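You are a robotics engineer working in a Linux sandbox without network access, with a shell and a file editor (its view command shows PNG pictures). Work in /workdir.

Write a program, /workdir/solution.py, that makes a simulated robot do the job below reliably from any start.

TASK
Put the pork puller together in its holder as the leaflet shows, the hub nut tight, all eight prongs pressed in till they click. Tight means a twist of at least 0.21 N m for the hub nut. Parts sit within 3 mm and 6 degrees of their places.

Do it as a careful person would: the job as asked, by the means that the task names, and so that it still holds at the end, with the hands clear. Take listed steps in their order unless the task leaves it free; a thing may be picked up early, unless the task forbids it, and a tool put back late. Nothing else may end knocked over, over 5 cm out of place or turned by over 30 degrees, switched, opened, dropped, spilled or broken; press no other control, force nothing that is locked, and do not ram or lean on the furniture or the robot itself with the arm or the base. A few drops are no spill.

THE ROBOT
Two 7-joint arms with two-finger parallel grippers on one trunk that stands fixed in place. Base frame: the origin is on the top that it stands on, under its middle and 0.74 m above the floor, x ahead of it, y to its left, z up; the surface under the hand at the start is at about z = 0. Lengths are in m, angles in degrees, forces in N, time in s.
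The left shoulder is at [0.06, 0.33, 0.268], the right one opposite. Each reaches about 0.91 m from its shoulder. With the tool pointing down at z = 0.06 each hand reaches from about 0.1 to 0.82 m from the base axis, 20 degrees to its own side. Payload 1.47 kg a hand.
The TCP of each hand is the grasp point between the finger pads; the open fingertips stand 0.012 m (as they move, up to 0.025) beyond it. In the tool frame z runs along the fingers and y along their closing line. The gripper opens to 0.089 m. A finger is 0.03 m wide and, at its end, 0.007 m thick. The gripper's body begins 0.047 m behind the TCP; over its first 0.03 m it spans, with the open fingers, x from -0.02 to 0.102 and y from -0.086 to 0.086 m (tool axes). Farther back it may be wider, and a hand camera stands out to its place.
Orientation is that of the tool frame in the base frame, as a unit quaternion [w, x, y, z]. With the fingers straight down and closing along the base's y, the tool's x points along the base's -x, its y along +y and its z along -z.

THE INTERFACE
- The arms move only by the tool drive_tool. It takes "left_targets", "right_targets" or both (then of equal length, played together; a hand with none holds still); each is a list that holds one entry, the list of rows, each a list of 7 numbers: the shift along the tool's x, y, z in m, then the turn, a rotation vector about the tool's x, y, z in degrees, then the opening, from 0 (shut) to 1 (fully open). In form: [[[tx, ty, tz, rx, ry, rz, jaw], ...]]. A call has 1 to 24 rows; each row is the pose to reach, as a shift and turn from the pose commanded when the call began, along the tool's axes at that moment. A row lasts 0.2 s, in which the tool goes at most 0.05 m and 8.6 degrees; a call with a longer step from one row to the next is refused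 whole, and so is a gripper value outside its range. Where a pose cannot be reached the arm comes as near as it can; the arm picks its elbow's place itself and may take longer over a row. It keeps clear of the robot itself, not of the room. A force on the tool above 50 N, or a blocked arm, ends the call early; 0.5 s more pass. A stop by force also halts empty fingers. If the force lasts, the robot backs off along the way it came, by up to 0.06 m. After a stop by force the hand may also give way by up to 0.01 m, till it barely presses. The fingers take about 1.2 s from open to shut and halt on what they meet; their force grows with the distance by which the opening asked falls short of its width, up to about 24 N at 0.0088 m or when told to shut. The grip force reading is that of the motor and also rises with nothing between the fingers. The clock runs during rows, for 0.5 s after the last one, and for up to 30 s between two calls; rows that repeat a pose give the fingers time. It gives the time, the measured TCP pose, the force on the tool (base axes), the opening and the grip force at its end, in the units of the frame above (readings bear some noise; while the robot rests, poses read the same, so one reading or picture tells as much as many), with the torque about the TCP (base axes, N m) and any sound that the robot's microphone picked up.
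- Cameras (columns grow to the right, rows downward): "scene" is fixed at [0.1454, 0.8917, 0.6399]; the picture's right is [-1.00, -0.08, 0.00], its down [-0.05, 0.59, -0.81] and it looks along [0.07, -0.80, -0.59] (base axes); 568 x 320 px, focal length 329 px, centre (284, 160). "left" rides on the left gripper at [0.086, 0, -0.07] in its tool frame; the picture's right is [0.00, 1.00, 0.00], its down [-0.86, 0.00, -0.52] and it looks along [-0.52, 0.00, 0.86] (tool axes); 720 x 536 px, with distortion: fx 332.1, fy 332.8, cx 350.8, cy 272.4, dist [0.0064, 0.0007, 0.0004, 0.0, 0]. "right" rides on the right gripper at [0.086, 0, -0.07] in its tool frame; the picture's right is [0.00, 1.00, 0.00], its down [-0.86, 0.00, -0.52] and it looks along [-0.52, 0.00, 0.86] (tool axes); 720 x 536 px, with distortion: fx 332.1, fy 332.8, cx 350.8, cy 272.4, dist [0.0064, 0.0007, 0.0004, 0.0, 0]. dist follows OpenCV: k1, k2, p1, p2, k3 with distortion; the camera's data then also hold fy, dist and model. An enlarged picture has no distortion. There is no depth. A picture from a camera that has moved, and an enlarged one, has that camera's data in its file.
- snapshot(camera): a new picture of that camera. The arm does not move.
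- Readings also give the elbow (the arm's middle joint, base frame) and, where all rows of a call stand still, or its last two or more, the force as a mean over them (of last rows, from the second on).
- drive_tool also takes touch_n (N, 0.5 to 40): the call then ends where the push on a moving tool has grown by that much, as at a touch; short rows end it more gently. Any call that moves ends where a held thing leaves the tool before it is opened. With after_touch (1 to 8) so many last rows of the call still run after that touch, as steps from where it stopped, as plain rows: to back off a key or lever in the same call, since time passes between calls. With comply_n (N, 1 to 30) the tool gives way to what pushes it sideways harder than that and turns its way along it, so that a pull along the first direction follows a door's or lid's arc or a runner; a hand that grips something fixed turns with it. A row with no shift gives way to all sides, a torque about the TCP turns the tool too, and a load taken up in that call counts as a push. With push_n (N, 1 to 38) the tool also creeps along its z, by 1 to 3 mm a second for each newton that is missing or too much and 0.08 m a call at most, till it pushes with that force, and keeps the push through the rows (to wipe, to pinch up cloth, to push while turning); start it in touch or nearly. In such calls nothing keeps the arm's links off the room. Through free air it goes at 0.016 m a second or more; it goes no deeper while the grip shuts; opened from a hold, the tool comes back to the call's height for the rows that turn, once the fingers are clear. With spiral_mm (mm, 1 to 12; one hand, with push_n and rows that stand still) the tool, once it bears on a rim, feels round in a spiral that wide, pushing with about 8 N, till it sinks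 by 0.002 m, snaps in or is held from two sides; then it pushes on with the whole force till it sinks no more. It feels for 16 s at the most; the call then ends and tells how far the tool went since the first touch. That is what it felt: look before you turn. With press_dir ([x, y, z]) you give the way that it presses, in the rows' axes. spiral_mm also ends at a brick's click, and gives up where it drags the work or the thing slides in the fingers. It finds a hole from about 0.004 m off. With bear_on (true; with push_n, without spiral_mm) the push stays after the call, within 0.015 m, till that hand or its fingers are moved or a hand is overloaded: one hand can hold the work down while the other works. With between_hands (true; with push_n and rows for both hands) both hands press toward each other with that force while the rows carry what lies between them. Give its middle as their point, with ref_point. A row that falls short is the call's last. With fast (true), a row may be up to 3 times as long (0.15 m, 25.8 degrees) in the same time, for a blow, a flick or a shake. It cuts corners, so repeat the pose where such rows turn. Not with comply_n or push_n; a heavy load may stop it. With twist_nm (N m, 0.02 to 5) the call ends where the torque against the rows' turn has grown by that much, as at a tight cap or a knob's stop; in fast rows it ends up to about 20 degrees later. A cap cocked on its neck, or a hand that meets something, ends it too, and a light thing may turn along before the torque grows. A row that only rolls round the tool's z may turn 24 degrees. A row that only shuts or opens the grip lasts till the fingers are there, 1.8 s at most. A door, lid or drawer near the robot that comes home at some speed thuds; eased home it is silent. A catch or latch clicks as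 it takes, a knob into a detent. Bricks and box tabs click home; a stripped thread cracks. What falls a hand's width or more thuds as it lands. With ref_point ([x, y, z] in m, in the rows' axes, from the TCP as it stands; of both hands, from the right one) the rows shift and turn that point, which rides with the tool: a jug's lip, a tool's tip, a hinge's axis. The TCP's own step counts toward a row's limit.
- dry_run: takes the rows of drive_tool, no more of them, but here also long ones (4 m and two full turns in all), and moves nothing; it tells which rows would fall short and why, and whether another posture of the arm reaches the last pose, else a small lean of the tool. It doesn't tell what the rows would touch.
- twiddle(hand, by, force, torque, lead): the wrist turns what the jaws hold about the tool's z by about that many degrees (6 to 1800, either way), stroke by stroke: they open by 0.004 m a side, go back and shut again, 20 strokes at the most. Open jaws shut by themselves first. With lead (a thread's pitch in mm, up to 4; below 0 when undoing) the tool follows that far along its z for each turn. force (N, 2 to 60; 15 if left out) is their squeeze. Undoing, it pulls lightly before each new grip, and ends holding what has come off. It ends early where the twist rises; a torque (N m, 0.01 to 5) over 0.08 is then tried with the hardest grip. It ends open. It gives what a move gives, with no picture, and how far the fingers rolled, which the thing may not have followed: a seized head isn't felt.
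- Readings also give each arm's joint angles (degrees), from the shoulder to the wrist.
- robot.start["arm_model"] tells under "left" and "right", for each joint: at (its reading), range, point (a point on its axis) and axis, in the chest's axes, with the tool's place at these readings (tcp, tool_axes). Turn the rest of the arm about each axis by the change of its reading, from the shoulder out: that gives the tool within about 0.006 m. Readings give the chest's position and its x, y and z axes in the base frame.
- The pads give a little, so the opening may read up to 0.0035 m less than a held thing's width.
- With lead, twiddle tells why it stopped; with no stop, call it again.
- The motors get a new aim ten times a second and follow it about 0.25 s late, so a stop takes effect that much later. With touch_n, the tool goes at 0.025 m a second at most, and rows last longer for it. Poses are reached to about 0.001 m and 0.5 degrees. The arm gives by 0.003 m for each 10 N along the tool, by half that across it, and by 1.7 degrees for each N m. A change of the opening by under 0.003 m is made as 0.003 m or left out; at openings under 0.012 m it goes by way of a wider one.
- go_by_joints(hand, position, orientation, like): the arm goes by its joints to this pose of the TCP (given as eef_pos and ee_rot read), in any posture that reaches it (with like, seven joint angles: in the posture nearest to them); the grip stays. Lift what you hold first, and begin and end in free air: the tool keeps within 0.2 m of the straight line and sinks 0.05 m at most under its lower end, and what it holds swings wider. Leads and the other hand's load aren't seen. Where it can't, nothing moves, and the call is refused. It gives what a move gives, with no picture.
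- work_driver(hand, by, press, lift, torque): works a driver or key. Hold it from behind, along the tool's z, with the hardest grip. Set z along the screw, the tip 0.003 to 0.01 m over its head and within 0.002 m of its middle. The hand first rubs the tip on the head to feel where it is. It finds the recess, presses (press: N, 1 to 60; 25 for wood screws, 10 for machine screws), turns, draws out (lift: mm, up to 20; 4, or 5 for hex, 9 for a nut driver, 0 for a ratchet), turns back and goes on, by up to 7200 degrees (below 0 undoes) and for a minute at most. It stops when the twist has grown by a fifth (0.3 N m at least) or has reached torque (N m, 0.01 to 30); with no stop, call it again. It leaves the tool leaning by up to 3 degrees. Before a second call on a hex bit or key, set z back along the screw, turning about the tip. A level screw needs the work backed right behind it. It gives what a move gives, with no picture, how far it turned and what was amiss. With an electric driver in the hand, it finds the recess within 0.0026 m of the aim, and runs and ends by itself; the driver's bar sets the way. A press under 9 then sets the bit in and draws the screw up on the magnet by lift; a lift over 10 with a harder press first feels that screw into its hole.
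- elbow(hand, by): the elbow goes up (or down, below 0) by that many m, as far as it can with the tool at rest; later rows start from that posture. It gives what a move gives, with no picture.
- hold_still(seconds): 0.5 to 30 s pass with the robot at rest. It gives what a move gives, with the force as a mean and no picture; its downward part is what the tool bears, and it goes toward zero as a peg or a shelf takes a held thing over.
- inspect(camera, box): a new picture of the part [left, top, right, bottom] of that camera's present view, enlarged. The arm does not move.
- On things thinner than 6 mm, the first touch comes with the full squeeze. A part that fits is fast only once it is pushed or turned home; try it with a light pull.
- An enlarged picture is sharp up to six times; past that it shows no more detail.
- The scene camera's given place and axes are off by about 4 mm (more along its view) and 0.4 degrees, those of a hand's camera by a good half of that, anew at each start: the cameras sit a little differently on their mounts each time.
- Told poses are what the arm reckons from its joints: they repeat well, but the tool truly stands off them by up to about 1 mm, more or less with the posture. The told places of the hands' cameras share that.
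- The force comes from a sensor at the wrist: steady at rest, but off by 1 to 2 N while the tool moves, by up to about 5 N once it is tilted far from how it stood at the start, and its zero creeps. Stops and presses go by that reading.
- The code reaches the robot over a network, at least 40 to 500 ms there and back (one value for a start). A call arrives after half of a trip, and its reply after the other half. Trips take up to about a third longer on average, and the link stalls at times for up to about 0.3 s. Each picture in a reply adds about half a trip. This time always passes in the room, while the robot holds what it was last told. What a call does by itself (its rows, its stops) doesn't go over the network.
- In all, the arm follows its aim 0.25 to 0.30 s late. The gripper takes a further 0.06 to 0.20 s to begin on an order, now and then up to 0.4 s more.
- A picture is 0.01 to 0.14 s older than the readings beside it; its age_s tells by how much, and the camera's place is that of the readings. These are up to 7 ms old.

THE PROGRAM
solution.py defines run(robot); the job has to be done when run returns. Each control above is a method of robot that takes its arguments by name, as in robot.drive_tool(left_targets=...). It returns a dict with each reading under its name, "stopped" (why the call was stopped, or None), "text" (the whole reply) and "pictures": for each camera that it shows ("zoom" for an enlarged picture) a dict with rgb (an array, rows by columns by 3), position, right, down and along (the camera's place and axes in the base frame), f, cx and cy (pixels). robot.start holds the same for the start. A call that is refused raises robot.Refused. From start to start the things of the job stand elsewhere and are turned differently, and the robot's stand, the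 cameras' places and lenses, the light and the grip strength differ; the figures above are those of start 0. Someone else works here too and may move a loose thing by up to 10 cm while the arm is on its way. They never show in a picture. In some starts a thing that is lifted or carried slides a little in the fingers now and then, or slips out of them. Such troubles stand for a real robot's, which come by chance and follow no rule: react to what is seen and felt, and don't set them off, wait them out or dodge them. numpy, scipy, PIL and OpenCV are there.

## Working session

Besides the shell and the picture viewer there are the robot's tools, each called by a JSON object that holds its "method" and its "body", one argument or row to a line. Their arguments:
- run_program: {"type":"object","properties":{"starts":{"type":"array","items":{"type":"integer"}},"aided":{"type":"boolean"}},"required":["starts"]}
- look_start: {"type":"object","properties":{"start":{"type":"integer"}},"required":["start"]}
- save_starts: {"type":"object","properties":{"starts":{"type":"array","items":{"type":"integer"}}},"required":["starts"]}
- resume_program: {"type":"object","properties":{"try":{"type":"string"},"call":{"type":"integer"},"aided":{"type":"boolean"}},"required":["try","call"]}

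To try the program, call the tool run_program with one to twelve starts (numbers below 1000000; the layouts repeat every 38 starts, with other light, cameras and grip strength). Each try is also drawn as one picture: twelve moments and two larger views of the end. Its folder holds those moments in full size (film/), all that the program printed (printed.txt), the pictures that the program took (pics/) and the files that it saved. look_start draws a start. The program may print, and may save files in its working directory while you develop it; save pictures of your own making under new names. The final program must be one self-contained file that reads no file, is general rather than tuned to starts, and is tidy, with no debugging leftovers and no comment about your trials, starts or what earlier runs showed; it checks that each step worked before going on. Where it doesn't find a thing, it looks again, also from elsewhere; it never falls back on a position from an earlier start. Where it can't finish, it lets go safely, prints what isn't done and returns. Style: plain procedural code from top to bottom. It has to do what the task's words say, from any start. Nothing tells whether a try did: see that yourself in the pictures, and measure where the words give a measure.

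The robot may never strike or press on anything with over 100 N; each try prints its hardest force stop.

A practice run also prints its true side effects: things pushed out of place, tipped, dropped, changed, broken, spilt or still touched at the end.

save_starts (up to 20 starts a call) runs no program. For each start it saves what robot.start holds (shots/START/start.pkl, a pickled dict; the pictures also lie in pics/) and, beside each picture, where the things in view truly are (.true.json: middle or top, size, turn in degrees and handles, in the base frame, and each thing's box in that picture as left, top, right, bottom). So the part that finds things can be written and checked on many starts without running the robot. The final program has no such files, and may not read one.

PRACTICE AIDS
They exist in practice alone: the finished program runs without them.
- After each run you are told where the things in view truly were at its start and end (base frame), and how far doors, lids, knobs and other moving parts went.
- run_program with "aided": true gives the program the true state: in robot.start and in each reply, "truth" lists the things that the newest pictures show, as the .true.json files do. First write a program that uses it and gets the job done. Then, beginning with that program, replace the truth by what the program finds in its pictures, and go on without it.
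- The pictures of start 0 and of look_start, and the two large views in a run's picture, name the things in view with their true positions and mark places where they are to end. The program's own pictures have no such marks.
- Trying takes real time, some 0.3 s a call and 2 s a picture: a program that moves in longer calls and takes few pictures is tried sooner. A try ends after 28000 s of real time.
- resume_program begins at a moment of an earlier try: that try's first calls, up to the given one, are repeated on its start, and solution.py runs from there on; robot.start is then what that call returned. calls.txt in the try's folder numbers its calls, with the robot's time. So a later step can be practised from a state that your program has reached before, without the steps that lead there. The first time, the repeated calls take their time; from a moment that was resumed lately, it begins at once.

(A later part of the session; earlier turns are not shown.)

```bash
cd /workdir; cat src/a_head.py src/b_shapes.py src/c_fit.py src/d_find.py; cat dev/lg.sh dev/res.sh dev/build.sh; sh dev/build.sh
```

```text
"""Assembles the pork puller in its holder: shaft, guard, sleeve, disc, nut, short and long prongs.

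The hand cameras find the parts by colour and measure them by fitting the outlines of their shapes.
A pose is a pair (position, axes); shapes are written in mm, everything else is in m and degrees.
"""
from types import SimpleNamespace

import cv2
import numpy as np
from scipy.optimize import least_squares
from scipy.spatial.transform import Rotation

MM = 1e-3
UP = np.array([0.0, 0.0, 1.0])


# ---------------------------------------------------------------- geometry

def turn(vector):
    return Rotation.from_rotvec(vector, degrees=True).as_matrix()


def turn_of(axes):
    return Rotation.from_matrix(axes).as_rotvec(degrees=True)


def wrap(angle, period=360):
    return (angle + period / 2) % period - period / 2


def heading(vector):
    return np.degrees(np.arctan2(vector[1], vector[0]))


def length(vector):
    return np.linalg.norm(vector, axis=-1)


def standing(x, y, z=0.0, yaw=0.0):
    return np.array([x, y, z], float), turn(UP * yaw)


def yaw_of(pose):
    return heading(pose[1][:, 0])


def tilt_of(pose):
    return np.degrees(np.arccos(np.clip(pose[1][2, 2], -1, 1)))


def to_base(pose, points):
    return np.asarray(points) @ pose[1].T + pose[0]


def to_local(pose, points):
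    return (np.asarray(points) - pose[0]) @ pose[1]


def chain(first, second):
    return to_base(first, second[0]), first[1] @ second[1]


def inverse(pose):
    return -pose[0] @ pose[1], pose[1].T


# ---------------------------------------------------------------- shapes

def turned(outer, inner=(), at=(0, 0)):
    """A round solid, given by (radius, height) points of its outside and of its bore."""
    return dict(at=np.array([*at, 0]) * MM, outer=np.array(outer) * MM, inner=np.array(inner).reshape(-1, 2) * MM)


def block(x, y, z):
    low, high = np.array([x, y, z]).T * MM
    return dict(low=low, high=high)


def set_at(shape, place):
    """The shape moved by so many mm."""
    return [{key: value + np.array(place) * MM if key in ('at', 'low', 'high') else value for key, value in solid.items()}
            for solid in shape]


def prong_shape(height):
    return [turned([(3.9, 0), (4.5, 0.6), (4.5, 10), (6, 10), (6, height - 14), (2.9, height - 0.9), (0, height)])]


def around(radius, angle):
    return radius * np.cos(np.radians(angle)), radius * np.sin(np.radians(angle))


SOCKETS = {'short': [around(39, 45 + 90 * k) for k in range(4)], 'long': [around(56, 90 * k) for k in range(4)]}
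RACK_PLACES = {'shaft': (-102.5, 0, 14)}
RACK_PLACES.update({f'{kind} prong {k + 1}': (48.1 * k - 37.4, y, 15)
                    for kind, y in (('short', -30.1), ('long', 30.1)) for k in range(4)})
PRONGS = [name for name in RACK_PLACES if 'prong' in name]
SHAPES = {
    'holder': [block((-59.5, 59.5), (-74.6, 74.6), (0, 11.6)), block((-17.9, 17.9), (-17.9, 17.9), (11.6, 51.5)),
               block((-8.5, 8.5), (-8.5, 8.5), (51.5, 51.5)), block((-52.2, -36), (-40.2, 40.2), (11.7, 11.7)),
               *[turned([(4.65, 13.3)], at=(x, y)) for x in (-47.1, 47.1) for y in (-62.1, 62.1)]],
    'rack': [block((-132.3, 132.3), (-54.8, 54.8), (0, 13.4)),
             turned([(14.9, 13.4), (14.9, 44)], [(9.8, 44)], RACK_PLACES['shaft'][:2]),
             *[turned([(9.4, 13.4), (9.4, 24.6)], at=RACK_PLACES[name][:2]) for name in PRONGS]],
    'leaflet': [block((-210, 210), (0, 0), (0, 320))],
    'shaft': [block((-6, 6), (-6, 6), (1.5, 44.5)),
              turned([(6, 44.5), (6, 50), (12, 50), (12, 58), (6, 58), (6, 137.8), (4, 140.5), (4, 154), (3, 156)])],
    'guard': [turned([(16, 3.3), (16, 22)], [(6.4, 22)]),
              turned([(78, 0), (78, 9.3)], [(6.4, 0), (6.4, 3.3), (75, 3.3), (75, 9.3)])],
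    'sleeve': [turned([(12, 0), (12, 36)], [(7.4, 0), (6.4, 1), (6.4, 35), (7.4, 36)])],
    'disc': [turned([(68, 0), (68, 5), (14, 5), (14, 24)], [(6.4, 0), (6.4, 24)]),
             *[turned([(9, 5), (9, 16)], [(5, 14.5), (5.8, 16)], at) for ring in SOCKETS.values() for at in ring]],
    'nut': [turned([(14, 0), (14, 18)], [(4.3, 0), (4.3, 18)])],
    **{name: prong_shape(56 if 'short' in name else 78) for name in PRONGS},
}
LEAFLET_LEAN = turn([-33, 0, 0])
BASES = {'left': np.array([0.06, 0.33, 0]), 'right': np.array([0.06, -0.33, 0])}


def fingertip(opening):
    """How far the fingertips stand beyond the TCP at this opening."""
    return 0.025 - 0.013 * ((opening - 0.015) / 0.074) ** 2


def finger_shape(opening):
    gap, tip = opening / 2 / MM, fingertip(opening) / MM
    layers = ((16, 7.5, tip - 46, tip), (9, 15, tip - 46, tip - 9), (16, 34, tip - 72, tip - 43))
    return [block((-half, half), sorted((side * gap, side * (gap + thick))), (back, front))
            for side in (-1, 1) for half, thick, back, front in layers]


def inside(shape, points, margin):
    """Which of the points lie in the shape when it is grown by the margin."""
    found = np.zeros(points.shape[:-1], bool)
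    for solid in shape:
        if 'low' in solid:
            found |= ((points > solid['low'] - margin) & (points < solid['high'] + margin)).all(-1)
            continue
        outer, inner = solid['outer'], solid['inner']
        r, z = np.hypot(points[..., 0] - solid['at'][0], points[..., 1] - solid['at'][1]), points[..., 2] - solid['at'][2]
        near = (z > outer[0, 1] - margin) & (z < outer[-1, 1] + margin) & (r < outer[:, 0].max() + margin)
        r, height = r[near], z[near]
        hit = r < np.interp(height, outer[:, 1], outer[:, 0]) + margin
        if len(inner):
            hit &= r > np.interp(height, inner[:, 1], inner[:, 0]) - margin
        found[near] |= hit
    return found


def line_points(start, end, spacing):
    """Points along a line, each followed by the line's direction."""
    step = np.subtract(end, start)
    count = int(round(length(step) / spacing))
    along = (np.arange(count)[:, None] + 0.5) / max(count, 1)
    return np.hstack([start + along * step, np.tile(step / max(length(step), 1e-9), (count, 1))])


def ring_points(middle, radius, spacing):
    angle = np.linspace(0, 2 * np.pi, max(8, int(2 * np.pi * radius / spacing)), endpoint=False)
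    cos, sin, zero = np.cos(angle), np.sin(angle), 0 * angle
    return np.hstack([middle + radius * np.c_[cos, sin, zero], np.c_[-sin, cos, zero]])


def shape_edges(shape, eye, spacing):
    """Creases and silhouettes of a shape seen from the eye, in the shape's frame."""
    edges = []
    for solid in shape:
        if 'low' in solid:
            corners = np.array([solid['low'], solid['high']])
            for axis in range(3):
                for i, j in ((0, 0), (0, 1), (1, 0), (1, 1)):
                    ends = corners.copy()
                    ends[:, axis - 1], ends[:, axis - 2] = corners[i, axis - 1], corners[j, axis - 2]
                    edges.append(line_points(*ends, 2 * spacing))
            continue
        at, outer = solid['at'], solid['outer']
        edges += [ring_points(at + UP * z, r, spacing) for r, z in np.vstack([outer, solid['inner']]) if r > 0]
        sight = eye - at
            if z1 - z0 > spacing:
                cosine = (r0 + (r1 - r0) * (sight[2] - z0) / (z1 - z0)) / length(sight[:2])
                for side in (-1, 1) if abs(cosine) < 1 else ():
                    out = turn(UP * (heading(sight) + side * np.degrees(np.arccos(cosine))))[:, 0]
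                    edges.append(line_points(at + out * r0 + UP * z0, at + out * r1 + UP * z1, spacing))
    return np.vstack(edges)


def unhidden(points, eye, bodies):
    """Which of the points can be seen from the eye past the bodies, pairs of shape and pose."""
    ways = (eye - points) / length(eye - points)[:, None]
    steps = np.r_[0.3, 0.6, 1, 1.5, np.arange(2, 30, 1.5), np.arange(30, 330, 5)] * MM
    rays = points[:, None] + steps[:, None] * ways[:, None]
    clear = np.ones(len(points), bool)
    for shape, pose in bodies:
        clear[clear] = ~inside(shape, to_local(pose, rays[clear]), -0.1 * MM).any(1)
    return clear


# ---------------------------------------------------------------- measuring in pictures

def project(view, points):
    local = to_local(view.pose, points)
    flat = local[..., :2] / np.maximum(local[..., 2:], 1e-3)
    flat = flat * (1 + view.bulge * (flat ** 2).sum(-1, keepdims=True))
    return flat * view.focal + view.centre


def in_picture(view, pixels):
    return ((pixels > 3) & (pixels < np.array(view.rgb.shape[1::-1]) - 4)).all(-1)


def sample(image, pixels):
    pixels = np.asarray(pixels, np.float32)
    return cv2.remap(image, pixels[..., 0], pixels[..., 1], cv2.INTER_LINEAR, borderMode=cv2.BORDER_REPLICATE)


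def prepare(view):
    """Adds a smoothed picture, its noise and a field of edge directions that ignores contrast."""
    view.smooth = cv2.GaussianBlur(np.sqrt(view.rgb.astype(np.float32) + 8), (0, 0), 1.0)
    gx, gy = (cv2.Sobel(view.smooth, cv2.CV_32F, *order, scale=0.125) for order in ((1, 0), (0, 1)))
    xx, yy, xy = (gx * gx).sum(2), (gy * gy).sum(2), (gx * gy).sum(2)
    view.noise = max(float(np.sqrt(np.median(xx + yy))), 0.012)
    view.field = np.dstack([xx - yy, 2 * xy]) / (xx + yy + (3 * view.noise) ** 2)[..., None]
    return view


def visible_edges(view, shape, pose, others=()):
    """Points on the edges of a placed shape that the view shows, and the edges' normals in the picture."""
    eye = view.pose[0]
    spacing = max(1.0 * MM, 7 * length(pose[0] - eye) / view.focal[0])
    edges = shape_edges(shape, to_local(pose, eye), min(spacing, 4 * MM))
    points, ways = to_base(pose, edges[:, :3]), edges[:, 3:] @ pose[1].T
    keep = in_picture(view, project(view, points))
    keep[keep] = unhidden(points[keep], eye, [(shape, pose), *view.screens, *others])
    points, ways = points[keep], ways[keep]
    along = project(view, points + ways * 1e-4) - project(view, points)
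    return points, along[:, ::-1] * [1, -1] / (length(along)[:, None] + 1e-12)


def edge_offsets(view, pixels, normals, reach):
    """For each pixel, how far along its normal the best edge lies, and how clear that edge is (0 to 1)."""
    steps = np.arange(-reach - 1, reach + 1.01, 0.5)
    across = pixels[:, None] + steps[:, None] * normals[:, None]
    along = (normals[:, ::-1] * [1, -1])[:, None]
    profile = sum(sample(view.smooth, across + side * along) for side in (-2, 0, 2)) / 3
    slope = length(profile[:, 2:] - profile[:, :-2]) / view.noise
    steps = steps[1:-1]
    peak = (slope[:, 1:-1] >= slope[:, :-2]) & (slope[:, 1:-1] >= slope[:, 2:])
    merit = peak * slope[:, 1:-1] / (slope[:, 1:-1] + 3) * (1 - 0.5 * (steps[1:-1] / reach) ** 2)
    best, rows = merit.argmax(1) + 1, np.arange(len(pixels))
    before, top, after = slope[rows, best - 1], slope[rows, best], slope[rows, best + 1]
    offsets = steps[best] + np.clip(0.25 * (before - after) / np.minimum(before - 2 * top + after, -1e-6), -0.5, 0.5)
    return offsets, peak[rows, best - 1] * top ** 2 / (top ** 2 + 6)


def doubled(normals):
    return np.c_[normals[:, 0] ** 2 - normals[:, 1] ** 2, 2 * normals[:, 0] * normals[:, 1]].astype(np.float32)


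def edges_met(view, pixels, normals):
    """For each pixel, how surely an edge passes through it across its normal (0 to 1)."""
    offsets, clear = edge_offsets(view, pixels, normals, 2)
    field = sample(view.field, (pixels + offsets[:, None] * normals)[None])[0]
    return clear * (abs(offsets) < 1.2) * ((field * doubled(normals)).sum(1) > 0.8 * length(field))


def pixel_slopes(pixels_at, values, spread):
    """The pixels at the values, and how they move with each value per unit of its spread."""
    pixels = pixels_at(values)
    nudges = np.diag(spread * 1e-3)
    slopes = [[(moved - here) * 1e3 for moved, here in zip(pixels_at(values + nudge), pixels)] for nudge in nudges]
    return pixels, [np.stack(of_view, -1) for of_view in zip(*slopes)]


def settle(views, normals, pixels_at, values, spread, reaches=(5, 3, 2, 2)):
    """Moves the values, kept near zero by their spread, till the model's pixels lie on edges.

    Returns them with the share of the model's edge points that are met.
    """
    for reach in reaches:
        pixels, slopes = pixel_slopes(pixels_at, values, spread)
        offsets, clear = np.hstack([edge_offsets(*found, reach) for found in zip(views, pixels, normals)])
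        rates = np.einsum('nik,ni->nk', np.vstack(slopes), np.vstack(normals))
        prior, step = values / np.maximum(spread, 1e-12), np.zeros(len(values))
        for _ in range(6):
            weights = 0.2 * clear / (1 + ((offsets - rates @ step) / (0.3 * reach)) ** 2)
            weighted = rates.T * weights
            step = np.linalg.solve(weighted @ rates + np.eye(len(values)), weighted @ offsets - prior)
        values = values + step * spread
    met = np.hstack([edges_met(*found) for found in zip(views, pixels_at(values), normals)])
    return values, float(met.sum() / (len(met) + 10))


def grid_starts(views, normals, pixels_at, search):
    """The few best values on a grid that spans the search range, and the grid's pitch in pixels."""
    pixels, slopes = pixel_slopes(pixels_at, 0 * search, search)
    spans = np.percentile(abs(np.einsum('nik,ni->nk', np.vstack(slopes), np.vstack(normals))), 85, axis=0)
    pitch = 2.0
    while np.prod(2 * (spans // pitch) + 1) > 12000:
        pitch *= 1.15
    ticks = [np.linspace(-1, 1, 2 * int(n) + 1) if n else [0] for n in spans // pitch]
    grid = np.stack(np.meshgrid(*ticks), -1).reshape(-1, len(search)).astype(np.float32)
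    support = 0
    for view, here, slope, normal in zip(views, pixels, slopes, normals):
        few = slice(None, None, len(here) // 300 + 1)
        moved = (grid @ slope[few].reshape(-1, len(search)).T.astype(np.float32)).reshape(len(grid), -1, 2)
        field = sample(cv2.GaussianBlur(view.field, (0, 0), 0.5 * pitch), moved + here[few].astype(np.float32))
        support = support + field.reshape(len(grid), -1) @ doubled(normal[few]).ravel()
    starts = []
    for _ in range(3):
        starts.append(grid[support.argmax()])
        support[(abs(grid - starts[-1]) * spans < 2.5 * pitch).all(1)] = -np.inf
    return [start * search for start in starts], pitch


def shifted(pose, values, frame):
    """The pose after a shift and a turn (six values) along and about the axes of the frame."""
    spin = turn(frame[1] @ values[3:])
    return frame[0] + frame[1] @ values[:3] + spin @ (pose[0] - frame[0]), spin @ pose[1]


def fit(views, shape, pose, spread, search=None, frame=None, others=()):
    """Fits a shape to the views from a rough pose; returns the pose and the share of its edges that are met.

    Spread (how far each value is free) and search (how far it is scanned) are three shifts in mm and three
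    turns in degrees, in the frame, which is upright at the pose unless given.
    """
    units = np.array([MM, MM, MM, 1, 1, 1])
    frame = frame or (pose[0], np.eye(3))

    def model(start):
        placed = shifted(pose, start, frame)
        found = [(view, *visible_edges(view, shape, placed, others)) for view in views]
        found = [(view, to_local(placed, points), normals) for view, points, normals in found if len(points) > 15]

        def pixels_at(values):
            moved = shifted(pose, values, frame)
            return [project(view, to_base(moved, points)) for view, points, _ in found]
        return [view for view, _, _ in found], [normals for _, _, normals in found], pixels_at

    starts, pitch = [np.zeros(6)], 4
    if search is not None and (seen := model(starts[0]))[0]:
        found, pitch = grid_starts(*seen, np.array(search) * units)
        starts += found
    best = np.zeros(6), 0.0
    for start in starts:
        seen = model(start)
        if seen[0]:
            result = settle(*seen, start, np.array(spread) * units, (np.ceil(pitch) + 2, 4, 3, 2, 2))
            best = max(best, result, key=lambda entry: entry[1])
    return shifted(pose, best[0], frame), best[1]


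# ---------------------------------------------------------------- finding things by colour

def colour_masks(view):
    """Masks of the table's green, the parts' colours, and of all that the fingers leave in sight."""
    logs = np.log(cv2.GaussianBlur(view.rgb.astype(np.float32), (0, 0), 1.0) + 4)
    red, blue = logs[..., 0] - logs[..., 1], logs[..., 2] - logs[..., 1]
    seen = np.ones(red.shape, np.uint8)
    seen[-20:] = 0
    for shape, pose in view.screens:
        for solid in shape:
            corners = np.stack(np.meshgrid(*zip(solid['low'], solid['high'])), -1).reshape(-1, 3)
            cv2.fillConvexPoly(seen, cv2.convexHull(project(view, to_base(pose, corners)).astype(np.int32)), 0)
    greenish = (red + blue < -0.2) & (red < 0.03) & (blue > -0.55)
    table = (np.median(red[greenish]), np.median(blue[greenish])) if greenish.mean() > 0.05 else (-0.15, -0.23)
    red, blue = red - table[0], blue - table[1]
    masks = {'seen': cv2.erode(seen, np.ones((11, 11))) > 0,
             'green': (red + blue < 0.2) & (abs(red - blue) < 0.2),
             'red': (red > 0.4) & (blue > -0.1),
             'yellow': (red > 0.18) & (blue < -0.28)}
    masks['grey'] = ~(masks['green'] | masks['red'] | masks['yellow'])
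    return {colour: (mask & masks['seen']).astype(np.float32) for colour, mask in masks.items()}


CELL = 4 * MM
MAP = np.stack(np.meshgrid(np.arange(-0.2, 0.85, CELL), np.arange(-1, 1, CELL), [8 * MM], indexing='ij'), -1)[:, :, 0]


def table_map(views):
    """The views' colour masks laid on the table; green seen from anywhere beats what hides it from elsewhere."""
    layers = dict.fromkeys(views[0].masks, 0)
    for view in views:
        pixels = project(view, MAP)
        for colour, mask in view.masks.items():
            layers[colour] = np.maximum(layers[colour], sample(mask, pixels) * in_picture(view, pixels))
    return {colour: layer if colour in ('green', 'seen') else layer * (1 - layers['green'])
            for colour, layer in layers.items()}


def footprint_guesses(layers, colour, reach_of, yaws):
    """The best few places and yaws for a patch of a colour with green around it.

    reach_of(x, y) tells how many mm a point of the thing's frame lies outside the patch (nan: no matter).
    """
    ticks = np.arange(-62, 63) * CELL
    offsets = np.stack(np.meshgrid(ticks, ticks, [0], indexing='ij'), -1)[:, :, 0]
    best, best_yaw = np.full(MAP.shape[:2], -1.0), np.zeros(MAP.shape[:2])
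    for yaw in yaws:
        local = offsets @ turn(UP * yaw) / MM
        reach = reach_of(local[..., 0], local[..., 1])
        patch, rim = (reach < -2) & (reach > -40), (reach > 4) & (reach < 24)
        score = (cv2.filter2D(layers[colour] - layers['green'], -1, patch / patch.sum())
                 + cv2.filter2D(layers['green'] - layers[colour], -1, rim / rim.sum()))
        best_yaw[score > best] = yaw
        best = np.maximum(best, score)
    for base in BASES.values():
        best[length(MAP - base) < 0.09] = -1
    guesses = []
    least = max(0.6, 0.75 * best.max())
    while len(guesses) < 3 and best.max() > least:
        cell = np.unravel_index(best.argmax(), best.shape)
        guesses.append((*MAP[cell][:2], best_yaw[cell]))
        best[length(MAP - MAP[cell]) < 0.06] = -1
    return guesses


def on_plane(view, pixel, height):
    way = view.pose[1] @ np.r_[(pixel - view.centre) / view.focal, 1]
    return view.pose[0] + way * (height - view.pose[0][2]) / min(way[2], -0.05)


def yellow_spots(view, height):
    """The middles of small yellow patches with table around them."""
    count, labels, _, middles = cv2.connectedComponentsWithStats(view.masks['yellow'].astype(np.uint8))
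    spots = []
    for label in range(1, count):
        patch, spot = (labels == label).astype(np.uint8), on_plane(view, middles[label], height)
        area = patch.sum() * (length(spot - view.pose[0]) / view.focal[0] / MM) ** 2
        rim = cv2.dilate(patch, np.ones((15, 15))) > cv2.dilate(patch, np.ones((7, 7)))
        if 200 < area < 3500 and view.masks['green'][rim].mean() > 0.3:
            spots.append(spot)
    return spots


def rough_poses(name, views):
    """Poses that the colours suggest for a thing, each with the range (mm, degrees) to search around it."""
    if name in ('sleeve', 'nut'):
        height = SHAPES[name][0]['outer'][-1, 1] * 0.6
        return [(standing(*spot[:2]), 8, 0) for view in views for spot in yellow_spots(view, height)]
    layers = table_map(views)
    if name in ('guard', 'disc'):
        colour, radius, yaws = ('red', 78, [0]) if name == 'guard' else ('grey', 68, [0, 30, 60])
        guesses = footprint_guesses(layers, colour, lambda x, y: np.hypot(x, y) - radius, [0])
        return [(standing(x, y, 0, yaw), 12, 15 * (name == 'disc')) for x, y, _ in guesses for yaw in yaws]
    if name == 'leaflet':
        guesses = footprint_guesses(layers, 'grey', lambda x, y: np.where(y < 40, np.maximum(abs(x) - 210, -y), np.nan),
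                                    range(-135, -44, 3))
        return [(chain(standing(x, y, 0, yaw), (0 * UP, LEAFLET_LEAN)), 30, 4) for x, y, yaw in guesses]
    half = SHAPES[name][0]['high'] / MM
    guesses = footprint_guesses(layers, 'grey', lambda x, y: np.maximum(abs(x) - half[0], abs(y) - half[1]),
                                range(0, 180, 5))
    return [(standing(x, y, 0, yaw + flip), 12, 6) for x, y, yaw in guesses for flip in (0, 180)]


def candidates(name, shape, views, others=()):
    """Poses of a thing that fit the views, with their merit, the best first."""
    found = []
    for pose, shift, spin in rough_poses(name, views):
        ranges = [shift, shift, 0, 0, 0, spin]
        counts = np.array([len(visible_edges(view, shape, pose, others)[0]) for view in views])
        fits = [fit([views[k]], shape, pose, ranges, ranges, others=others) for k in np.argsort(-counts)[:2]]
        weights = np.sort(counts)[::-1][:2] + 1
        merits = np.array([merit for _, merit in fits])
        found.append((fits[np.argmax(merits * weights)][0], merits @ weights / weights.sum()))
    return sorted(found, key=lambda entry: -entry[1])

# sh dev/lg.sh RUNPREFIX [all]
for d in /workdir/runs/$1*; do echo "## $d"; if [ "$2" = all ]; then cat $d/log.txt; else grep -v "^\[[0-9]*\]       \. " $d/log.txt | grep -v "\] travel"; fi | sed 's/np.float64//g' | cut -c1-190; done
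# sh dev/res.sh RUNPREFIX STATENO [extra.py]
cd /workdir; sh dev/build.sh
python3 - "$@" <<'PY'
import sys,glob,pickle,base64
f=glob.glob(f'runs/{sys.argv[1]}*/state{int(sys.argv[2]):02d}.pkl')[0]; b=open(f,'rb').read()
open('solution.py','a').write(f"\nDBG.resume = {base64.b64encode(b)!r}\n"+(open(sys.argv[3]).read() if len(sys.argv)>3 else ''))
print(f,'call',pickle.loads(b)[0])
PY
cd /workdir
if [ "$1" = final ]; then cat src/*.py | grep -v '#D$' > solution.py; else cat src/*.py dev/hooks.py > solution.py; fi
python3 -c "import ast;ast.parse(open('solution.py').read())"
```

{"method": "run_program", "body": {
  "starts": [29,36,0,21],
  "aided": true
}}

```text
start 29: the program ran to its end; ended at 239 s after 144 calls; force stops 0; side effects: none; picture: runs/027_start29/film.png
truly, at the start (base frame, m): drive shaft middle [0.405, -0.044, 0.092], turned -103.0 degrees; splash guard middle [0.465, 0.459, 0.011], turned 18.0 degrees; spacer sleeve middle [0.155, 0.271, 0.018], turned 90.0 degrees; hub nut middle [0.438, 0.249, 0.009], turned -86.0 degrees; long prong middle [0.42, -0.114, 0.054], turned -103.0 degrees; long prong middle [0.409, -0.16, 0.054], turned -103.0 degrees; long prong middle [0.398, -0.207, 0.054], turned -103.0 degrees; long prong middle [0.388, -0.254, 0.054], turned -103.0 degrees; short prong middle [0.361, -0.1, 0.043], turned -103.0 degrees; short prong middle [0.351, -0.147, 0.043], turned -103.0 degrees; short prong middle [0.34, -0.194, 0.043], turned -103.0 degrees; short prong middle [0.329, -0.241, 0.043], turned -103.0 degrees; drying rack middle [0.382, -0.144, 0.022], turned -103.0 degrees; leaflet middle [0.616, 0.086, 0.133], turned -95.0 degrees
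truly, at the end (base frame, m): drive shaft middle [0.27, 0.15, 0.094], turned -90.0 degrees; splash guard middle [0.269, 0.15, 0.085], turned -42.0 degrees; spacer sleeve middle [0.155, 0.271, 0.018], turned 90.0 degrees; prong disc middle [0.148, 0.575, 0.012], turned 165.0 degrees; hub nut middle [0.438, 0.249, 0.009], turned -86.0 degrees; long prong middle [0.419, -0.114, 0.054], turned -103.0 degrees; long prong middle [0.409, -0.16, 0.054], turned -103.0 degrees; long prong middle [0.398, -0.207, 0.054], turned -103.0 degrees; long prong middle [0.388, -0.254, 0.054], turned -103.0 degrees; short prong middle [0.361, -0.1, 0.043], turned -103.0 degrees; short prong middle [0.35, -0.147, 0.043], turned -103.0 degrees; short prong middle [0.34, -0.194, 0.043], turned -103.0 degrees; short prong middle [0.329, -0.241, 0.043], turned -103.0 degrees
Setback: no way to reach the sleeve
Setback: no way to reach the sleeve
Setback: no way to reach the sleeve
Setback: no way to reach the sleeve
Setback: no way to reach the sleeve
Setback: no way to reach the sleeve
Setback: no way to reach the sleeve
Not done: sleeve, disc, nut, short prong 1, short prong 2, short prong 3, short prong 4, long prong 1, long prong 2, long prong 3, long prong 4

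start 36: the program ran to its end; ended at 930 s after 475 calls; force stops 0; side effects: none; picture: runs/027_start36/film.png
truly, at the start (base frame, m): drive shaft middle [0.171, -0.427, 0.092], turned -78.0 degrees; splash guard middle [0.16, -0.065, 0.011], turned 174.0 degrees; spacer sleeve middle [0.354, -0.063, 0.018], turned 138.0 degrees; prong disc middle [0.357, 0.177, 0.012], turned -118.0 degrees; hub nut middle [0.442, -0.044, 0.009], turned 96.0 degrees; long prong middle [0.214, -0.484, 0.054], turned -78.0 degrees; long prong middle [0.224, -0.531, 0.054], turned -78.0 degrees; long prong middle [0.234, -0.578, 0.054], turned -78.0 degrees; long prong middle [0.245, -0.625, 0.054], turned -78.0 degrees; short prong middle [0.155, -0.497, 0.043], turned -78.0 degrees; short prong middle [0.166, -0.544, 0.043], turned -78.0 degrees; short prong middle [0.176, -0.591, 0.043], turned -78.0 degrees; short prong middle [0.186, -0.638, 0.043], turned -78.0 degrees; leaflet middle [0.585, -0.254, 0.133], turned -89.0 degrees; drying rack middle [0.193, -0.527, 0.022], turned -78.0 degrees
truly, at the end (base frame, m): splash guard middle [0.27, -0.249, 0.085], turned 115.0 degrees; prong disc middle [0.27, -0.249, 0.144], turned -90.0 degrees; hub nut middle [0.27, -0.25, 0.165], turned -70.0 degrees; long prong middle [0.214, -0.483, 0.054], turned -78.0 degrees; long prong middle [0.224, -0.53, 0.054], turned -78.0 degrees; long prong middle [0.234, -0.577, 0.054], turned -78.0 degrees; long prong middle [0.244, -0.624, 0.054], turned -78.0 degrees; short prong middle [0.242, -0.222, 0.166], turned -17.0 degrees; short prong middle [0.242, -0.277, 0.166], turned 72.0 degrees; short prong middle [0.27, -0.27, 0.147], turned 87.0 degrees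; short prong middle [0.185, -0.637, 0.043], turned -78.0 degrees; peg board middle [0.325, 0.775, 0.015], turned -90.0 degrees; drying rack middle [0.192, -0.526, 0.022], turned -78.0 degrees; gear motor middle [0.445, 0.91, 0.063], turned -90.0 degrees
Setback: the short prong 3 is not where it was
Setback: not found: short prong 3
Setback: not found: short prong 3
Setback: not found: short prong 3
Setback: not found: short prong 3
Setback: not found: short prong 3
Setback: not found: short prong 3
Not done: short prong 3, short prong 4, long prong 1, long prong 2, long prong 3, long prong 4

start 0: the program ran to its end; ended at 807 s after 418 calls; force stops 0; side effects: none; picture: runs/027_start0/film.png
truly, at the start (base frame, m): drive shaft middle [0.304, -0.128, 0.092], turned -105.0 degrees; splash guard middle [0.316, 0.209, 0.011], turned 164.0 degrees; spacer sleeve middle [0.346, 0.391, 0.018], turned 82.0 degrees; prong disc middle [0.205, 0.409, 0.012], turned -109.0 degrees; hub nut middle [0.444, 0.169, 0.009], turned -92.0 degrees; long prong middle [0.304, -0.245, 0.054], turned -105.0 degrees; long prong middle [0.292, -0.291, 0.054], turned -105.0 degrees; long prong middle [0.28, -0.338, 0.054], turned -105.0 degrees; short prong middle [0.258, -0.183, 0.043], turned -105.0 degrees; short prong middle [0.246, -0.23, 0.043], turned -105.0 degrees; short prong middle [0.234, -0.276, 0.043], turned -105.0 degrees; short prong middle [0.222, -0.323, 0.043], turned -105.0 degrees; leaflet middle [0.614, 0.026, 0.133], turned -99.0 degrees; drying rack middle [0.278, -0.227, 0.022], turned -105.0 degrees
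truly, at the end (base frame, m): drive shaft middle [0.27, 0.05, 0.094], turned -89.0 degrees; splash guard middle [0.27, 0.05, 0.085], turned 136.0 degrees; spacer sleeve middle [0.27, 0.049, 0.114], turned 8.0 degrees; prong disc middle [0.27, 0.049, 0.144], turned -180.0 degrees; hub nut middle [0.27, 0.05, 0.165], turned -120.0 degrees; long prong middle [0.326, 0.05, 0.177], turned -120.0 degrees; long prong middle [0.27, 0.105, 0.177], turned -121.0 degrees; long prong middle [0.214, 0.049, 0.177], turned -128.0 degrees; long prong middle [0.27, -0.007, 0.177], turned -150.0 degrees; short prong middle [0.297, 0.077, 0.166], turned -180.0 degrees; short prong middle [0.242, 0.077, 0.166], turned -90.0 degrees; short prong middle [0.242, 0.022, 0.166], turned 15.0 degrees; short prong middle [0.297, 0.022, 0.166], turned -103.0 degrees
The pork puller is together: nut tight, eight prongs clicked in.

start 21: the program ran to its end; ended at 870 s after 395 calls; force stops 0; side effects: none; picture: runs/027_start21/film.png
truly, at the start (base frame, m): drive shaft middle [0.208, 0.09, 0.092], turned -109.0 degrees; splash guard middle [0.305, 0.453, 0.011], turned 7.0 degrees; spacer sleeve middle [0.099, 0.427, 0.018], turned -145.0 degrees; prong disc middle [0.291, 0.684, 0.012], turned -93.0 degrees; hub nut middle [0.432, 0.615, 0.009], turned 82.0 degrees; long prong middle [0.216, 0.019, 0.054], turned -109.0 degrees; long prong middle [0.201, -0.027, 0.054], turned -109.0 degrees; long prong middle [0.185, -0.072, 0.054], turned -109.0 degrees; long prong middle [0.17, -0.118, 0.054], turned -109.0 degrees; leaflet middle [0.597, 0.227, 0.133], turned -80.0 degrees; drying rack middle [0.175, -0.007, 0.022], turned -109.0 degrees
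truly, at the end (base frame, m): drive shaft middle [0.27, 0.25, 0.094], turned -90.0 degrees; splash guard middle [0.271, 0.25, 0.085], turned -38.0 degrees; spacer sleeve middle [0.271, 0.25, 0.114], turned 141.0 degrees; prong disc middle [0.271, 0.25, 0.144], turned 179.0 degrees; hub nut middle [0.27, 0.25, 0.165], turned 4.0 degrees; long prong middle [0.27, 0.194, 0.177], turned -60.0 degrees; long prong middle [0.327, 0.25, 0.177], turned -59.0 degrees; long prong middle [0.271, 0.306, 0.177], turned -60.0 degrees; long prong middle [0.215, 0.251, 0.177], turned -90.0 degrees; short prong middle [0.298, 0.223, 0.166], turned -90.0 degrees; short prong middle [0.298, 0.278, 0.166], turned -91.0 degrees; short prong middle [0.243, 0.278, 0.166], turned -136.0 degrees; short prong middle [0.243, 0.223, 0.166], turned 90.0 degrees
The pork puller is together: nut tight, eight prongs clicked in.
```

```bash
cd /workdir; sh dev/lg.sh 027_start29 | tail -40; echo; sh dev/lg.sh 027_start36 | grep -n "===\|SETBACK\|!" | head -60
```

```text
[159] plan left 0 15 315 after 2
[168]    fit#25 v22 guard (463.8 459.6 -0.6 y0.0 t0.0) moved [-0.71  1.52 -0.64] q0.88
[176]    fit#26 v23 guard (463.7 459.4 -0.8 y0.0 t0.0) moved [-0.16 -0.18 -0.16] q0.90
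[179]    truth gripped guard: mine-true [-1.32  0.4  -0.8 ] yaw -0.0/18.0 tilt 0.0/0
[180]    fit#27 v24 guard (463.4 458.7 29.4 y0.1 t0.1) moved [ 0.24 -0.8   0.37] q0.88
[180]    fit#28 v24 guard (462.3 459.2 24.1 y0.1 t3.8) moved [-0.87 -0.25  9.12] q0.34
[180]    fit#29 v24 guard (464.9 459.0 8.3 y0.1 t4.4) moved [ 1.74 -0.46  7.26] q0.13
[180]    fit#30 v24 guard (466.3 459.4 -7.3 y0.1 t2.5) moved [ 3.11 -0.07  5.67] q0.07
[180]    slide [-0.05  0.8  -0.37] [-0.08  0.19  0.  ] q0.88
[187]    fit#31 v25 guard (270.5 148.9 200.2 y-60.1 t0.2) moved [ 0.34 -0.12 -0.41] q0.91
[187]    fit#32 v25 guard (271.2 148.2 194.8 y-60.1 t4.4) moved [ 1.05 -0.84  8.2 ] q0.33
[187]    slide [ 0.32 -0.09  0.41] [0.18 0.02 0.  ] q0.91
[187]    truth above guard: mine-true [-1.56 -0.11 -0.84] yaw -60.1/-42.0 tilt 0.2/0
[198]    depth 73.4 of 98.0
[201]    fit#33 v26 guard (268.5 150.5 73.2 y-60.5 t0.1) moved [-0.9   0.59 -0.8 ] q0.91
[201]    fit#34 v26 guard (268.6 150.5 79.1 y-60.5 t0.1) moved [-0.86  0.57 -8.92] q0.43
[201]    fit#35 v26 guard (268.8 150.3 93.5 y-60.5 t0.1) moved [-0.6   0.38 -8.45] q0.12
[201]    truth placed guard: mine-true [ 0.45 -0.11 -0.  ] yaw -60.5/-42.0 tilt 0.0/0
[201] === sleeve state03 call 106
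[201] plans sleeve ((21.520044420075692), 'left', 30, 0, 315)
[201] SETBACK no way to reach the sleeve
[206] === sleeve state04 call 111
[206] plans sleeve ((21.520044420075692), 'left', 30, 0, 315)
[206] SETBACK no way to reach the sleeve
[211] === sleeve state05 call 116
[211] plans sleeve ((21.520044420075692), 'left', 30, 0, 315)
[211] SETBACK no way to reach the sleeve
[215] === sleeve state06 call 121
[215] plans sleeve ((21.520044420075692), 'left', 30, 0, 315)
[215] SETBACK no way to reach the sleeve
[219] === sleeve state07 call 126
[219] plans sleeve ((21.520044420075692), 'left', 30, 0, 315)
[219] SETBACK no way to reach the sleeve
[223] === sleeve state08 call 131
[223] plans sleeve ((21.520044420075692), 'left', 30, 0, 315)
[223] SETBACK no way to reach the sleeve
[227] === sleeve state09 call 136
[227] plans sleeve ((21.520044420075692), 'left', 30, 0, 315)
[227] SETBACK no way to reach the sleeve
[238] end real 207s cpu 32s

21:[93] === shaft state01 call 56
44:[136] === guard state02 call 83
64:[167] === sleeve state03 call 102
85:[197] === disc state04 call 120
105:[230] === nut state05 call 139
134:[434]    ! stopped: the twist at the wrist rose to the torque asked for
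138:[446]    ! stopped in row 15 (right hand): the torque grew by the amount asked; the commanded pose is now the measured one
139:[448] === short prong 1 state06 call 190
158:[483]    ! stopped in row 5 (right hand): it sank and bears again, or is held from two sides; the commanded pose is now the measured one
161:[485]    ! heard: snap
165:[490] === short prong 2 state07 call 216
184:[522]    ! heard: snap
188:[527] === short prong 3 state08 call 239
210:[571] SETBACK the short prong 3 is not where it was
211:[574] === short prong 3 state09 call 267
212:[629] SETBACK not found: short prong 3
213:[631] === short prong 3 state10 call 301
214:[690] SETBACK not found: short prong 3
215:[691] === short prong 3 state11 call 336
216:[745] SETBACK not found: short prong 3
217:[747] === short prong 3 state12 call 370
218:[803] SETBACK not found: short prong 3
219:[805] === short prong 3 state13 call 404
220:[863] SETBACK not found: short prong 3
221:[864] === short prong 3 state14 call 439
222:[922] SETBACK not found: short prong 3
```

```bash
cd /workdir; sh dev/lg.sh 027_start36 all | awk '/=== short prong 3 state08/,/SETBACK the short prong 3 is not/' ; sh dev/lg.sh 027_start36 | awk '/=== short prong 1/,/=== short prong 3 state08/'
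```

```text
[527] === short prong 3 state08 call 239
[527] plans short prong 3 ((19.07633139755813), 'right', 0, 315, 225)
[527] plan right 0 315 225 after 2
[531] travel right to [ 0.18 -0.59  0.13] top 0.250 slack 8.0
[537]       . r n24 (175.4 -589.9 219.5 y-122.7 t179.9) err [-0.51  0.55 -0.48] [ 0.06 -0.1  -0.09] F[ 0.1 -0.1 -0.1] o32.0 J[-75 -37   7 151   5  66  51] 
[538]       . r n3 (175.6 -589.9 129.6 y-122.7 t179.8) err [-0.31  0.55 -0.38] [ 0.11 -0.2  -0.09] F[ 0.2  0.2 -0.2] o32.0 J[-74 -29   8 161   6  48  51] 
[538]    fit#97 v54 rack+ (192.4 -525.9 -0.0 y-77.7 t0.0) moved [-0.28  0.69  0.  ] q0.63
[538]    fit#98 v54 short prong 3 (175.5 -589.9 15.0 y-77.7 t0.1) moved [ 0.02 -0.19 -0.04] q0.75
[540]       . r n1 (175.6 -590.0 129.8 y-122.7 t179.7) err [ 0.15 -0.28 -0.18] [ 0.01 -0.26  0.07] F[ 0.1  0.1 -0.2] o32.0 J[-74 -29   8 161   6  47  51] 
[544]       . r n2 (175.3 -589.9 60.3 y-122.8 t179.7) err [-0.15 -0.18  0.32] [ 0.15  0.21 -0.03] F[ 0.1  0.2 -0.2] o32.0 J[-74 -16   9 165   4  30  53] 
[544]    fit#99 v55 rack+ (192.4 -525.6 -0.0 y-77.7 t0.0) moved [0.06 0.22 0.  ] q0.63
[544]    fit#100 v55 short prong 3 (175.5 -589.6 15.0 y-77.7 t0.1) moved [ 0.   -0.07 -0.02] q0.75
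[546]    truth gripped short prong 3: mine-true [0.29 0.64 0.  ] yaw -77.7/-78.0 tilt 0.0/0
[547]       . r n1 (174.9 -589.4 89.8 y-122.6 t179.7) err [-0.47  0.41 -0.34] [0.02 0.21 0.14] F[ 0.   0.1 -0.3] o12.5 J[-74 -22   9 164   5  38  52] 
[547]    fit#101 v56 short prong 3 (175.9 -589.7 44.6 y-77.6 t0.1) moved [ 1.05 -0.78  0.23] q0.55
[547]    fit#102 v56 short prong 3 (179.6 -584.1 34.7 y-77.6 t2.3) moved [4.67 4.9  4.32] q0.37
[547]    fit#103 v56 short prong 3 (174.9 -590.3 15.6 y-77.6 t0.2) moved [-0.04 -1.36 -0.79] q0.16
[547]    fit#104 v56 short prong 3 (176.2 -586.5 3.7 y-77.6 t0.8) moved [1.27 2.43 1.33] q0.13
[547]    slide [ 0.17 -1.31 -0.23] [-0.01 -0.13 -0.  ] q0.55
[547] travel right to [ 0.3  -0.28  0.22] top 0.223 slack 2.0
[551]       . r n13 (297.3 -278.6 222.1 y-45.2 t179.7) err [ 0.45  0.25 -0.89] [ 0.12 -0.07 -0.22] F[ 0.3  0.2 -0.2] o12.5 J[-23 -54  28 155  23  77  33] 
[551]    fit#105 v57 short prong 3 (297.3 -278.8 176.6 y-0.2 t0.6) moved [-0.65 -1.16 -0.35] q0.44
[551]    fit#106 v57 short prong 3 (292.5 -274.1 166.8 y-0.1 t2.6) moved [-5.54  3.55  3.87] q0.46
[551]    slide [-4.97  1.28 10.15] [-0.21 -2.57  0.  ] q0.46
[551]    fit#107 v57 disc (270.3 -250.2 132.2 y89.3 t0.1) moved [0.41 0.26 0.34] q0.73
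[551]    truth above short prong 3: mine-true [ -3.62   4.04 -10.22] yaw -0.1/0.0 tilt 2.6/0
[553]       . r n1 (301.3 -281.5 207.3 y-45.7 t177.1) err [ 0.67 -0.58 -0.34] [-0.37  0.21  0.02] F[ 0.1  0.5 -0.3] o12.5 J[-23 -55  30 157  23  73  34] 
[554]       . r n1 (300.6 -281.3 207.6 y-45.7 t177.4) err [-0.03 -0.38 -0.04] [0.1  0.13 0.03] F[-0.1  0.2 -0.1] o12.5 J[-22 -55  30 158  24  73  34] 
[556]       . r n1 (300.8 -280.7 193.1 y-45.8 t177.1) err [0.2  0.21 1.46] [ 0.03 -0.33 -0.07] F[0.  0.2 0.2] o12.5 J[-22 -55  31 160  25  70  34] STOP
[556]    depth 10.6 of 10.0
[558]    push 15 (302.2 -281.2 192.1 y-45.6 t176.2) F[2.8, -3.1, 13.4] []
[562]    push 15 (301.3 -280.9 191.0 y-45.7 t176.5) F[0.0, -1.7, 14.2] []
[564]    push 1 (300.5 -280.7 191.7 y-45.8 t177.1) F[0.3, 0.1, 0.4] []
[566]       . r n2 (300.9 -280.8 239.6 y-45.8 t177.1) err [ 0.4 -0.1 -0.1] [ 0.11 -0.04  0.  ] F[ 0.3 -0.1 -0.3] o22.1 J[-22 -56  27 153  21  78  35] 
[566] travel right to [ 0.3  -0.28  0.23] top 0.234 slack 2.0
[568]       . r n1 (298.4 -278.2 234.4 y-45.6 t179.7) err [ 0.78 -0.1   0.3 ] [-0.17  0.19  0.15] F[ 0.1  0.1 -0.2] o22.1 J[-22 -54  26 153  21  79  35] 
[570]       . r n1 (297.3 -278.1 226.5 y-45.6 t179.7) err [-0.32  0.   -0.6 ] [-0.17  0.19  0.15] F[ 0.   0.  -0.1] o0.0 J[-22 -54  27 154  22  77  34] 
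[571]       . r n1 (297.7 -278.4 215.5 y-45.6 t179.7) err [ 0.08 -0.3   0.4 ] [-0.17  0.19  0.15] F[-0.1  0.  -0.1] o0.0 J[-22 -54  28 156  23  75  34] 
[571] SETBACK the short prong 3 is not where it was
[448] === short prong 1 state06 call 190
[448] plans short prong 1 ((24.9946975291068), 'right', 20, 330, 225)
[448] plan right 20 330 225 after 2
[458]    fit#75 v46 rack+ (192.6 -527.2 -0.0 y-77.6 t0.0) moved [-0.27  0.    0.  ] q0.67
[458]    fit#76 v46 short prong 1 (155.2 -497.2 15.0 y-77.6 t0.1) moved [ 0.01 -0.07 -0.03] q0.77
[467]    fit#77 v47 rack+ (193.0 -526.9 -0.0 y-77.6 t0.0) moved [0.38 0.3  0.  ] q0.62
[467]    fit#78 v47 short prong 1 (155.5 -496.9 14.9 y-77.6 t0.0) moved [-0.05 -0.07 -0.09] q0.69
[469]    truth gripped short prong 1: mine-true [ 0.16  0.32 -0.  ] yaw -77.6/-78.0 tilt 0.0/0
[470]    fit#79 v48 short prong 1 (155.8 -496.5 45.4 y-77.6 t0.5) moved [ 0.76  0.13 -0.05] q0.59
[470]    fit#80 v48 short prong 1 (157.1 -492.6 38.0 y-77.6 t0.9) moved [2.03 4.02 6.46] q0.30
[470]    fit#81 v48 short prong 1 (155.2 -498.1 16.6 y-77.6 t0.6) moved [ 0.13 -1.48 -0.84] q0.19
[470]    fit#82 v48 short prong 1 (155.3 -495.3 4.5 y-77.6 t0.4) moved [0.21 1.34 1.02] q0.07
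[470]    slide [ 0.07 -0.66  0.05] [ 0.05 -0.6  -0.  ] q0.59
[476]    fit#83 v49 short prong 1 (242.3 -222.7 177.6 y-15.3 t0.2) moved [-0.3  -0.32  0.14] q0.57
[476]    fit#84 v49 short prong 1 (237.0 -217.2 170.8 y-15.3 t3.4) moved [-5.59  5.21  7.28] q0.32
[476]    slide [-0.08  0.37 -0.13] [-0.11  0.08  0.  ] q0.57
[476]    fit#85 v49 disc (270.2 -250.1 132.2 y86.9 t0.1) moved [0.35 0.08 0.17] q0.70
[476]    truth above short prong 1: mine-true [ 0.36  0.36 -0.37] yaw -15.3/-15.0 tilt 0.2/1
[480]    depth 1.6 of 10.0
[483]    ! stopped in row 5 (right hand): it sank and bears again, or is held from two sides; the commanded pose is now the measured one
[483]    push 6 (247.0 -224.3 187.5 y-47.9 t160.0) F[-0.1, -0.4, 0.7] []
[483]    depth 9.3 of 10.0
[485]    ! heard: snap
[485]    push 15 (246.5 -224.8 186.3 y-47.6 t160.1) F[-1.9, 2.3, 13.5] ['heard: snap']
[487]    push 1 (246.9 -224.6 186.4 y-47.8 t160.3) F[-0.2, -0.2, 0.2] ['heard: snap']
[487]    upright [-1.03 -2.56  0.  ]
[490] === short prong 2 state07 call 216
[490] plans short prong 2 ((19.055714511962087), 'right', 0, 315, 315)
[490] plan right 0 315 315 after 2
[498]    fit#86 v50 rack+ (192.7 -526.6 -0.0 y-77.7 t0.0) moved [-0.32  0.27  0.  ] q0.63
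[498]    fit#87 v50 short prong 2 (165.6 -543.6 15.0 y-77.7 t0.1) moved [ 0.03 -0.14 -0.03] q0.77
[506]    fit#88 v51 rack+ (192.7 -526.6 -0.0 y-77.6 t0.0) moved [0.   0.06 0.  ] q0.67
[506]    fit#89 v51 short prong 2 (165.5 -543.6 15.0 y-77.6 t0.1) moved [-0.03 -0.07 -0.05] q0.76
[508]    truth gripped short prong 2: mine-true [-0.85  0.79  0.  ] yaw -77.6/-78.0 tilt 0.0/0
[509]    fit#90 v52 short prong 2 (165.8 -543.5 44.2 y-77.6 t0.3) moved [ 0.65 -0.01 -0.32] q0.57
[509]    fit#91 v52 short prong 2 (169.4 -538.3 34.6 y-77.6 t2.3) moved [4.25 5.23 4.13] q0.36
[509]    fit#92 v52 short prong 2 (164.6 -545.0 15.3 y-77.6 t0.2) moved [-0.55 -1.46 -1.16] q0.19
[509]    fit#93 v52 short prong 2 (165.8 -541.7 3.2 y-77.6 t0.6) moved [0.63 1.78 0.73] q0.11
[509]    slide [-0.16 -0.61  0.32] [-0.1 -0.3 -0. ] q0.57
[517]    fit#94 v53 short prong 2 (242.5 -279.4 178.2 y90.1 t0.0) moved [ 0.61 -0.99 -0.01] q0.63
[517]    fit#95 v53 short prong 2 (237.8 -283.6 168.7 y90.1 t2.2) moved [-4.06 -5.22  4.51] q0.48
[517]    slide [-0.21  1.12  0.01] [-0.02 -0.11 -0.  ] q0.63
[517]    fit#96 v53 disc (269.7 -249.9 131.8 y89.2 t0.0) moved [-0.19  0.5  -0.35] q0.65
[517]    truth above short prong 2: mine-true [-0.54 -0.4  -0.83] yaw 90.1/90.0 tilt 0.0/0
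[520]    depth 9.3 of 10.0
[522]    ! heard: snap
[522]    push 15 (241.2 -277.4 182.7 y44.3 t179.5) F[-3.0, -2.6, 14.0] ['heard: snap']
[524]    push 1 (241.5 -276.9 183.1 y44.2 t179.7) F[-0.3, -0.8, 1.1] ['heard: snap']
[524]    upright [ 0.51 -0.67  0.  ]
[527] === short prong 3 state08 call 239
```

View /workdir/runs/027_start36/film.png

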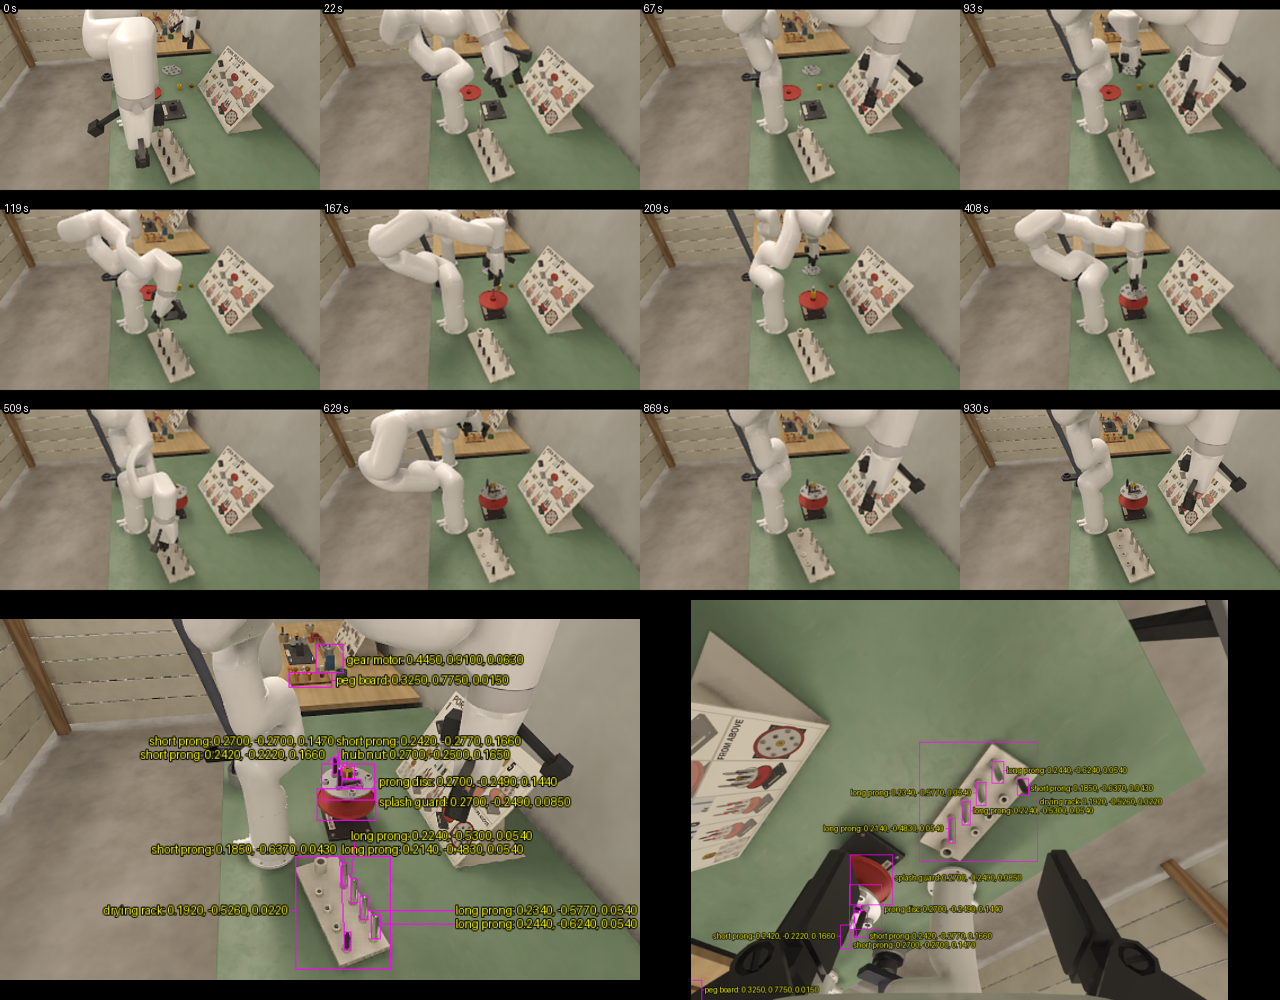

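```bash
cd /workdir; cat dev/showfit.py; python3 dev/showfit.py 027_start36:105 027_start36:106 027_start36:101 027_start36:94
```

```text
exec(open('/workdir/dev/lib.py').read())
def loadview(d,i):
    c=pickle.load(open(f'{d}/view{i:03d}.pkl','rb')); return prepare(SimpleNamespace(rgb=cv2.imread(f'{d}/view{i:03d}.png')[...,::-1].copy(),**c))
def loadfit(run,n):
    d=glob.glob(f'/workdir/runs/{run}*')[0]; f=pickle.load(open(f'{d}/fit{n:03d}.pkl','rb')); return loadview(d,f['view']),f
def draw(v,shape,pose,others=(),gain=1.3):
    im=np.clip(v.rgb[...,::-1].astype(float)*gain,0,255).astype(np.uint8).copy()
    P,n=visible_edges(v,shape,pose,others)
    if len(P):
        px=project(v,P); m=edges_met(v,px,n)
        for (a,b),cc in zip(px,m): cv2.circle(im,(int(a*16),int(b*16)),20,(0,255,0) if cc>0.4 else (255,0,255),-1,cv2.LINE_AA,4)
    return im
if __name__=='__main__':
    ims=[]
    for a in sys.argv[1:]:
        run,n=a.split(':'); v,f=loadfit(run,int(n.rstrip('r'))); shape,pose,spread,search,frame,others=f['args']
        ims.append(v.rgb[...,::-1].copy() if n.endswith('r') else draw(v,shape,f['result'][0],others))
        cv2.putText(ims[-1],f"{a} {f['name']} q{f['result'][1]:.2f}",(5,20),0,0.6,(255,255,255),2)
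    h,w=ims[0].shape[:2]; ims=[cv2.resize(i,(w,h)) for i in ims]+[np.zeros_like(ims[0])]*(len(ims)%2)
    cv2.imwrite('/workdir/dev/m0.png',np.vstack([np.hstack(ims[k:k+2]) for k in range(0,len(ims),2)]))
```

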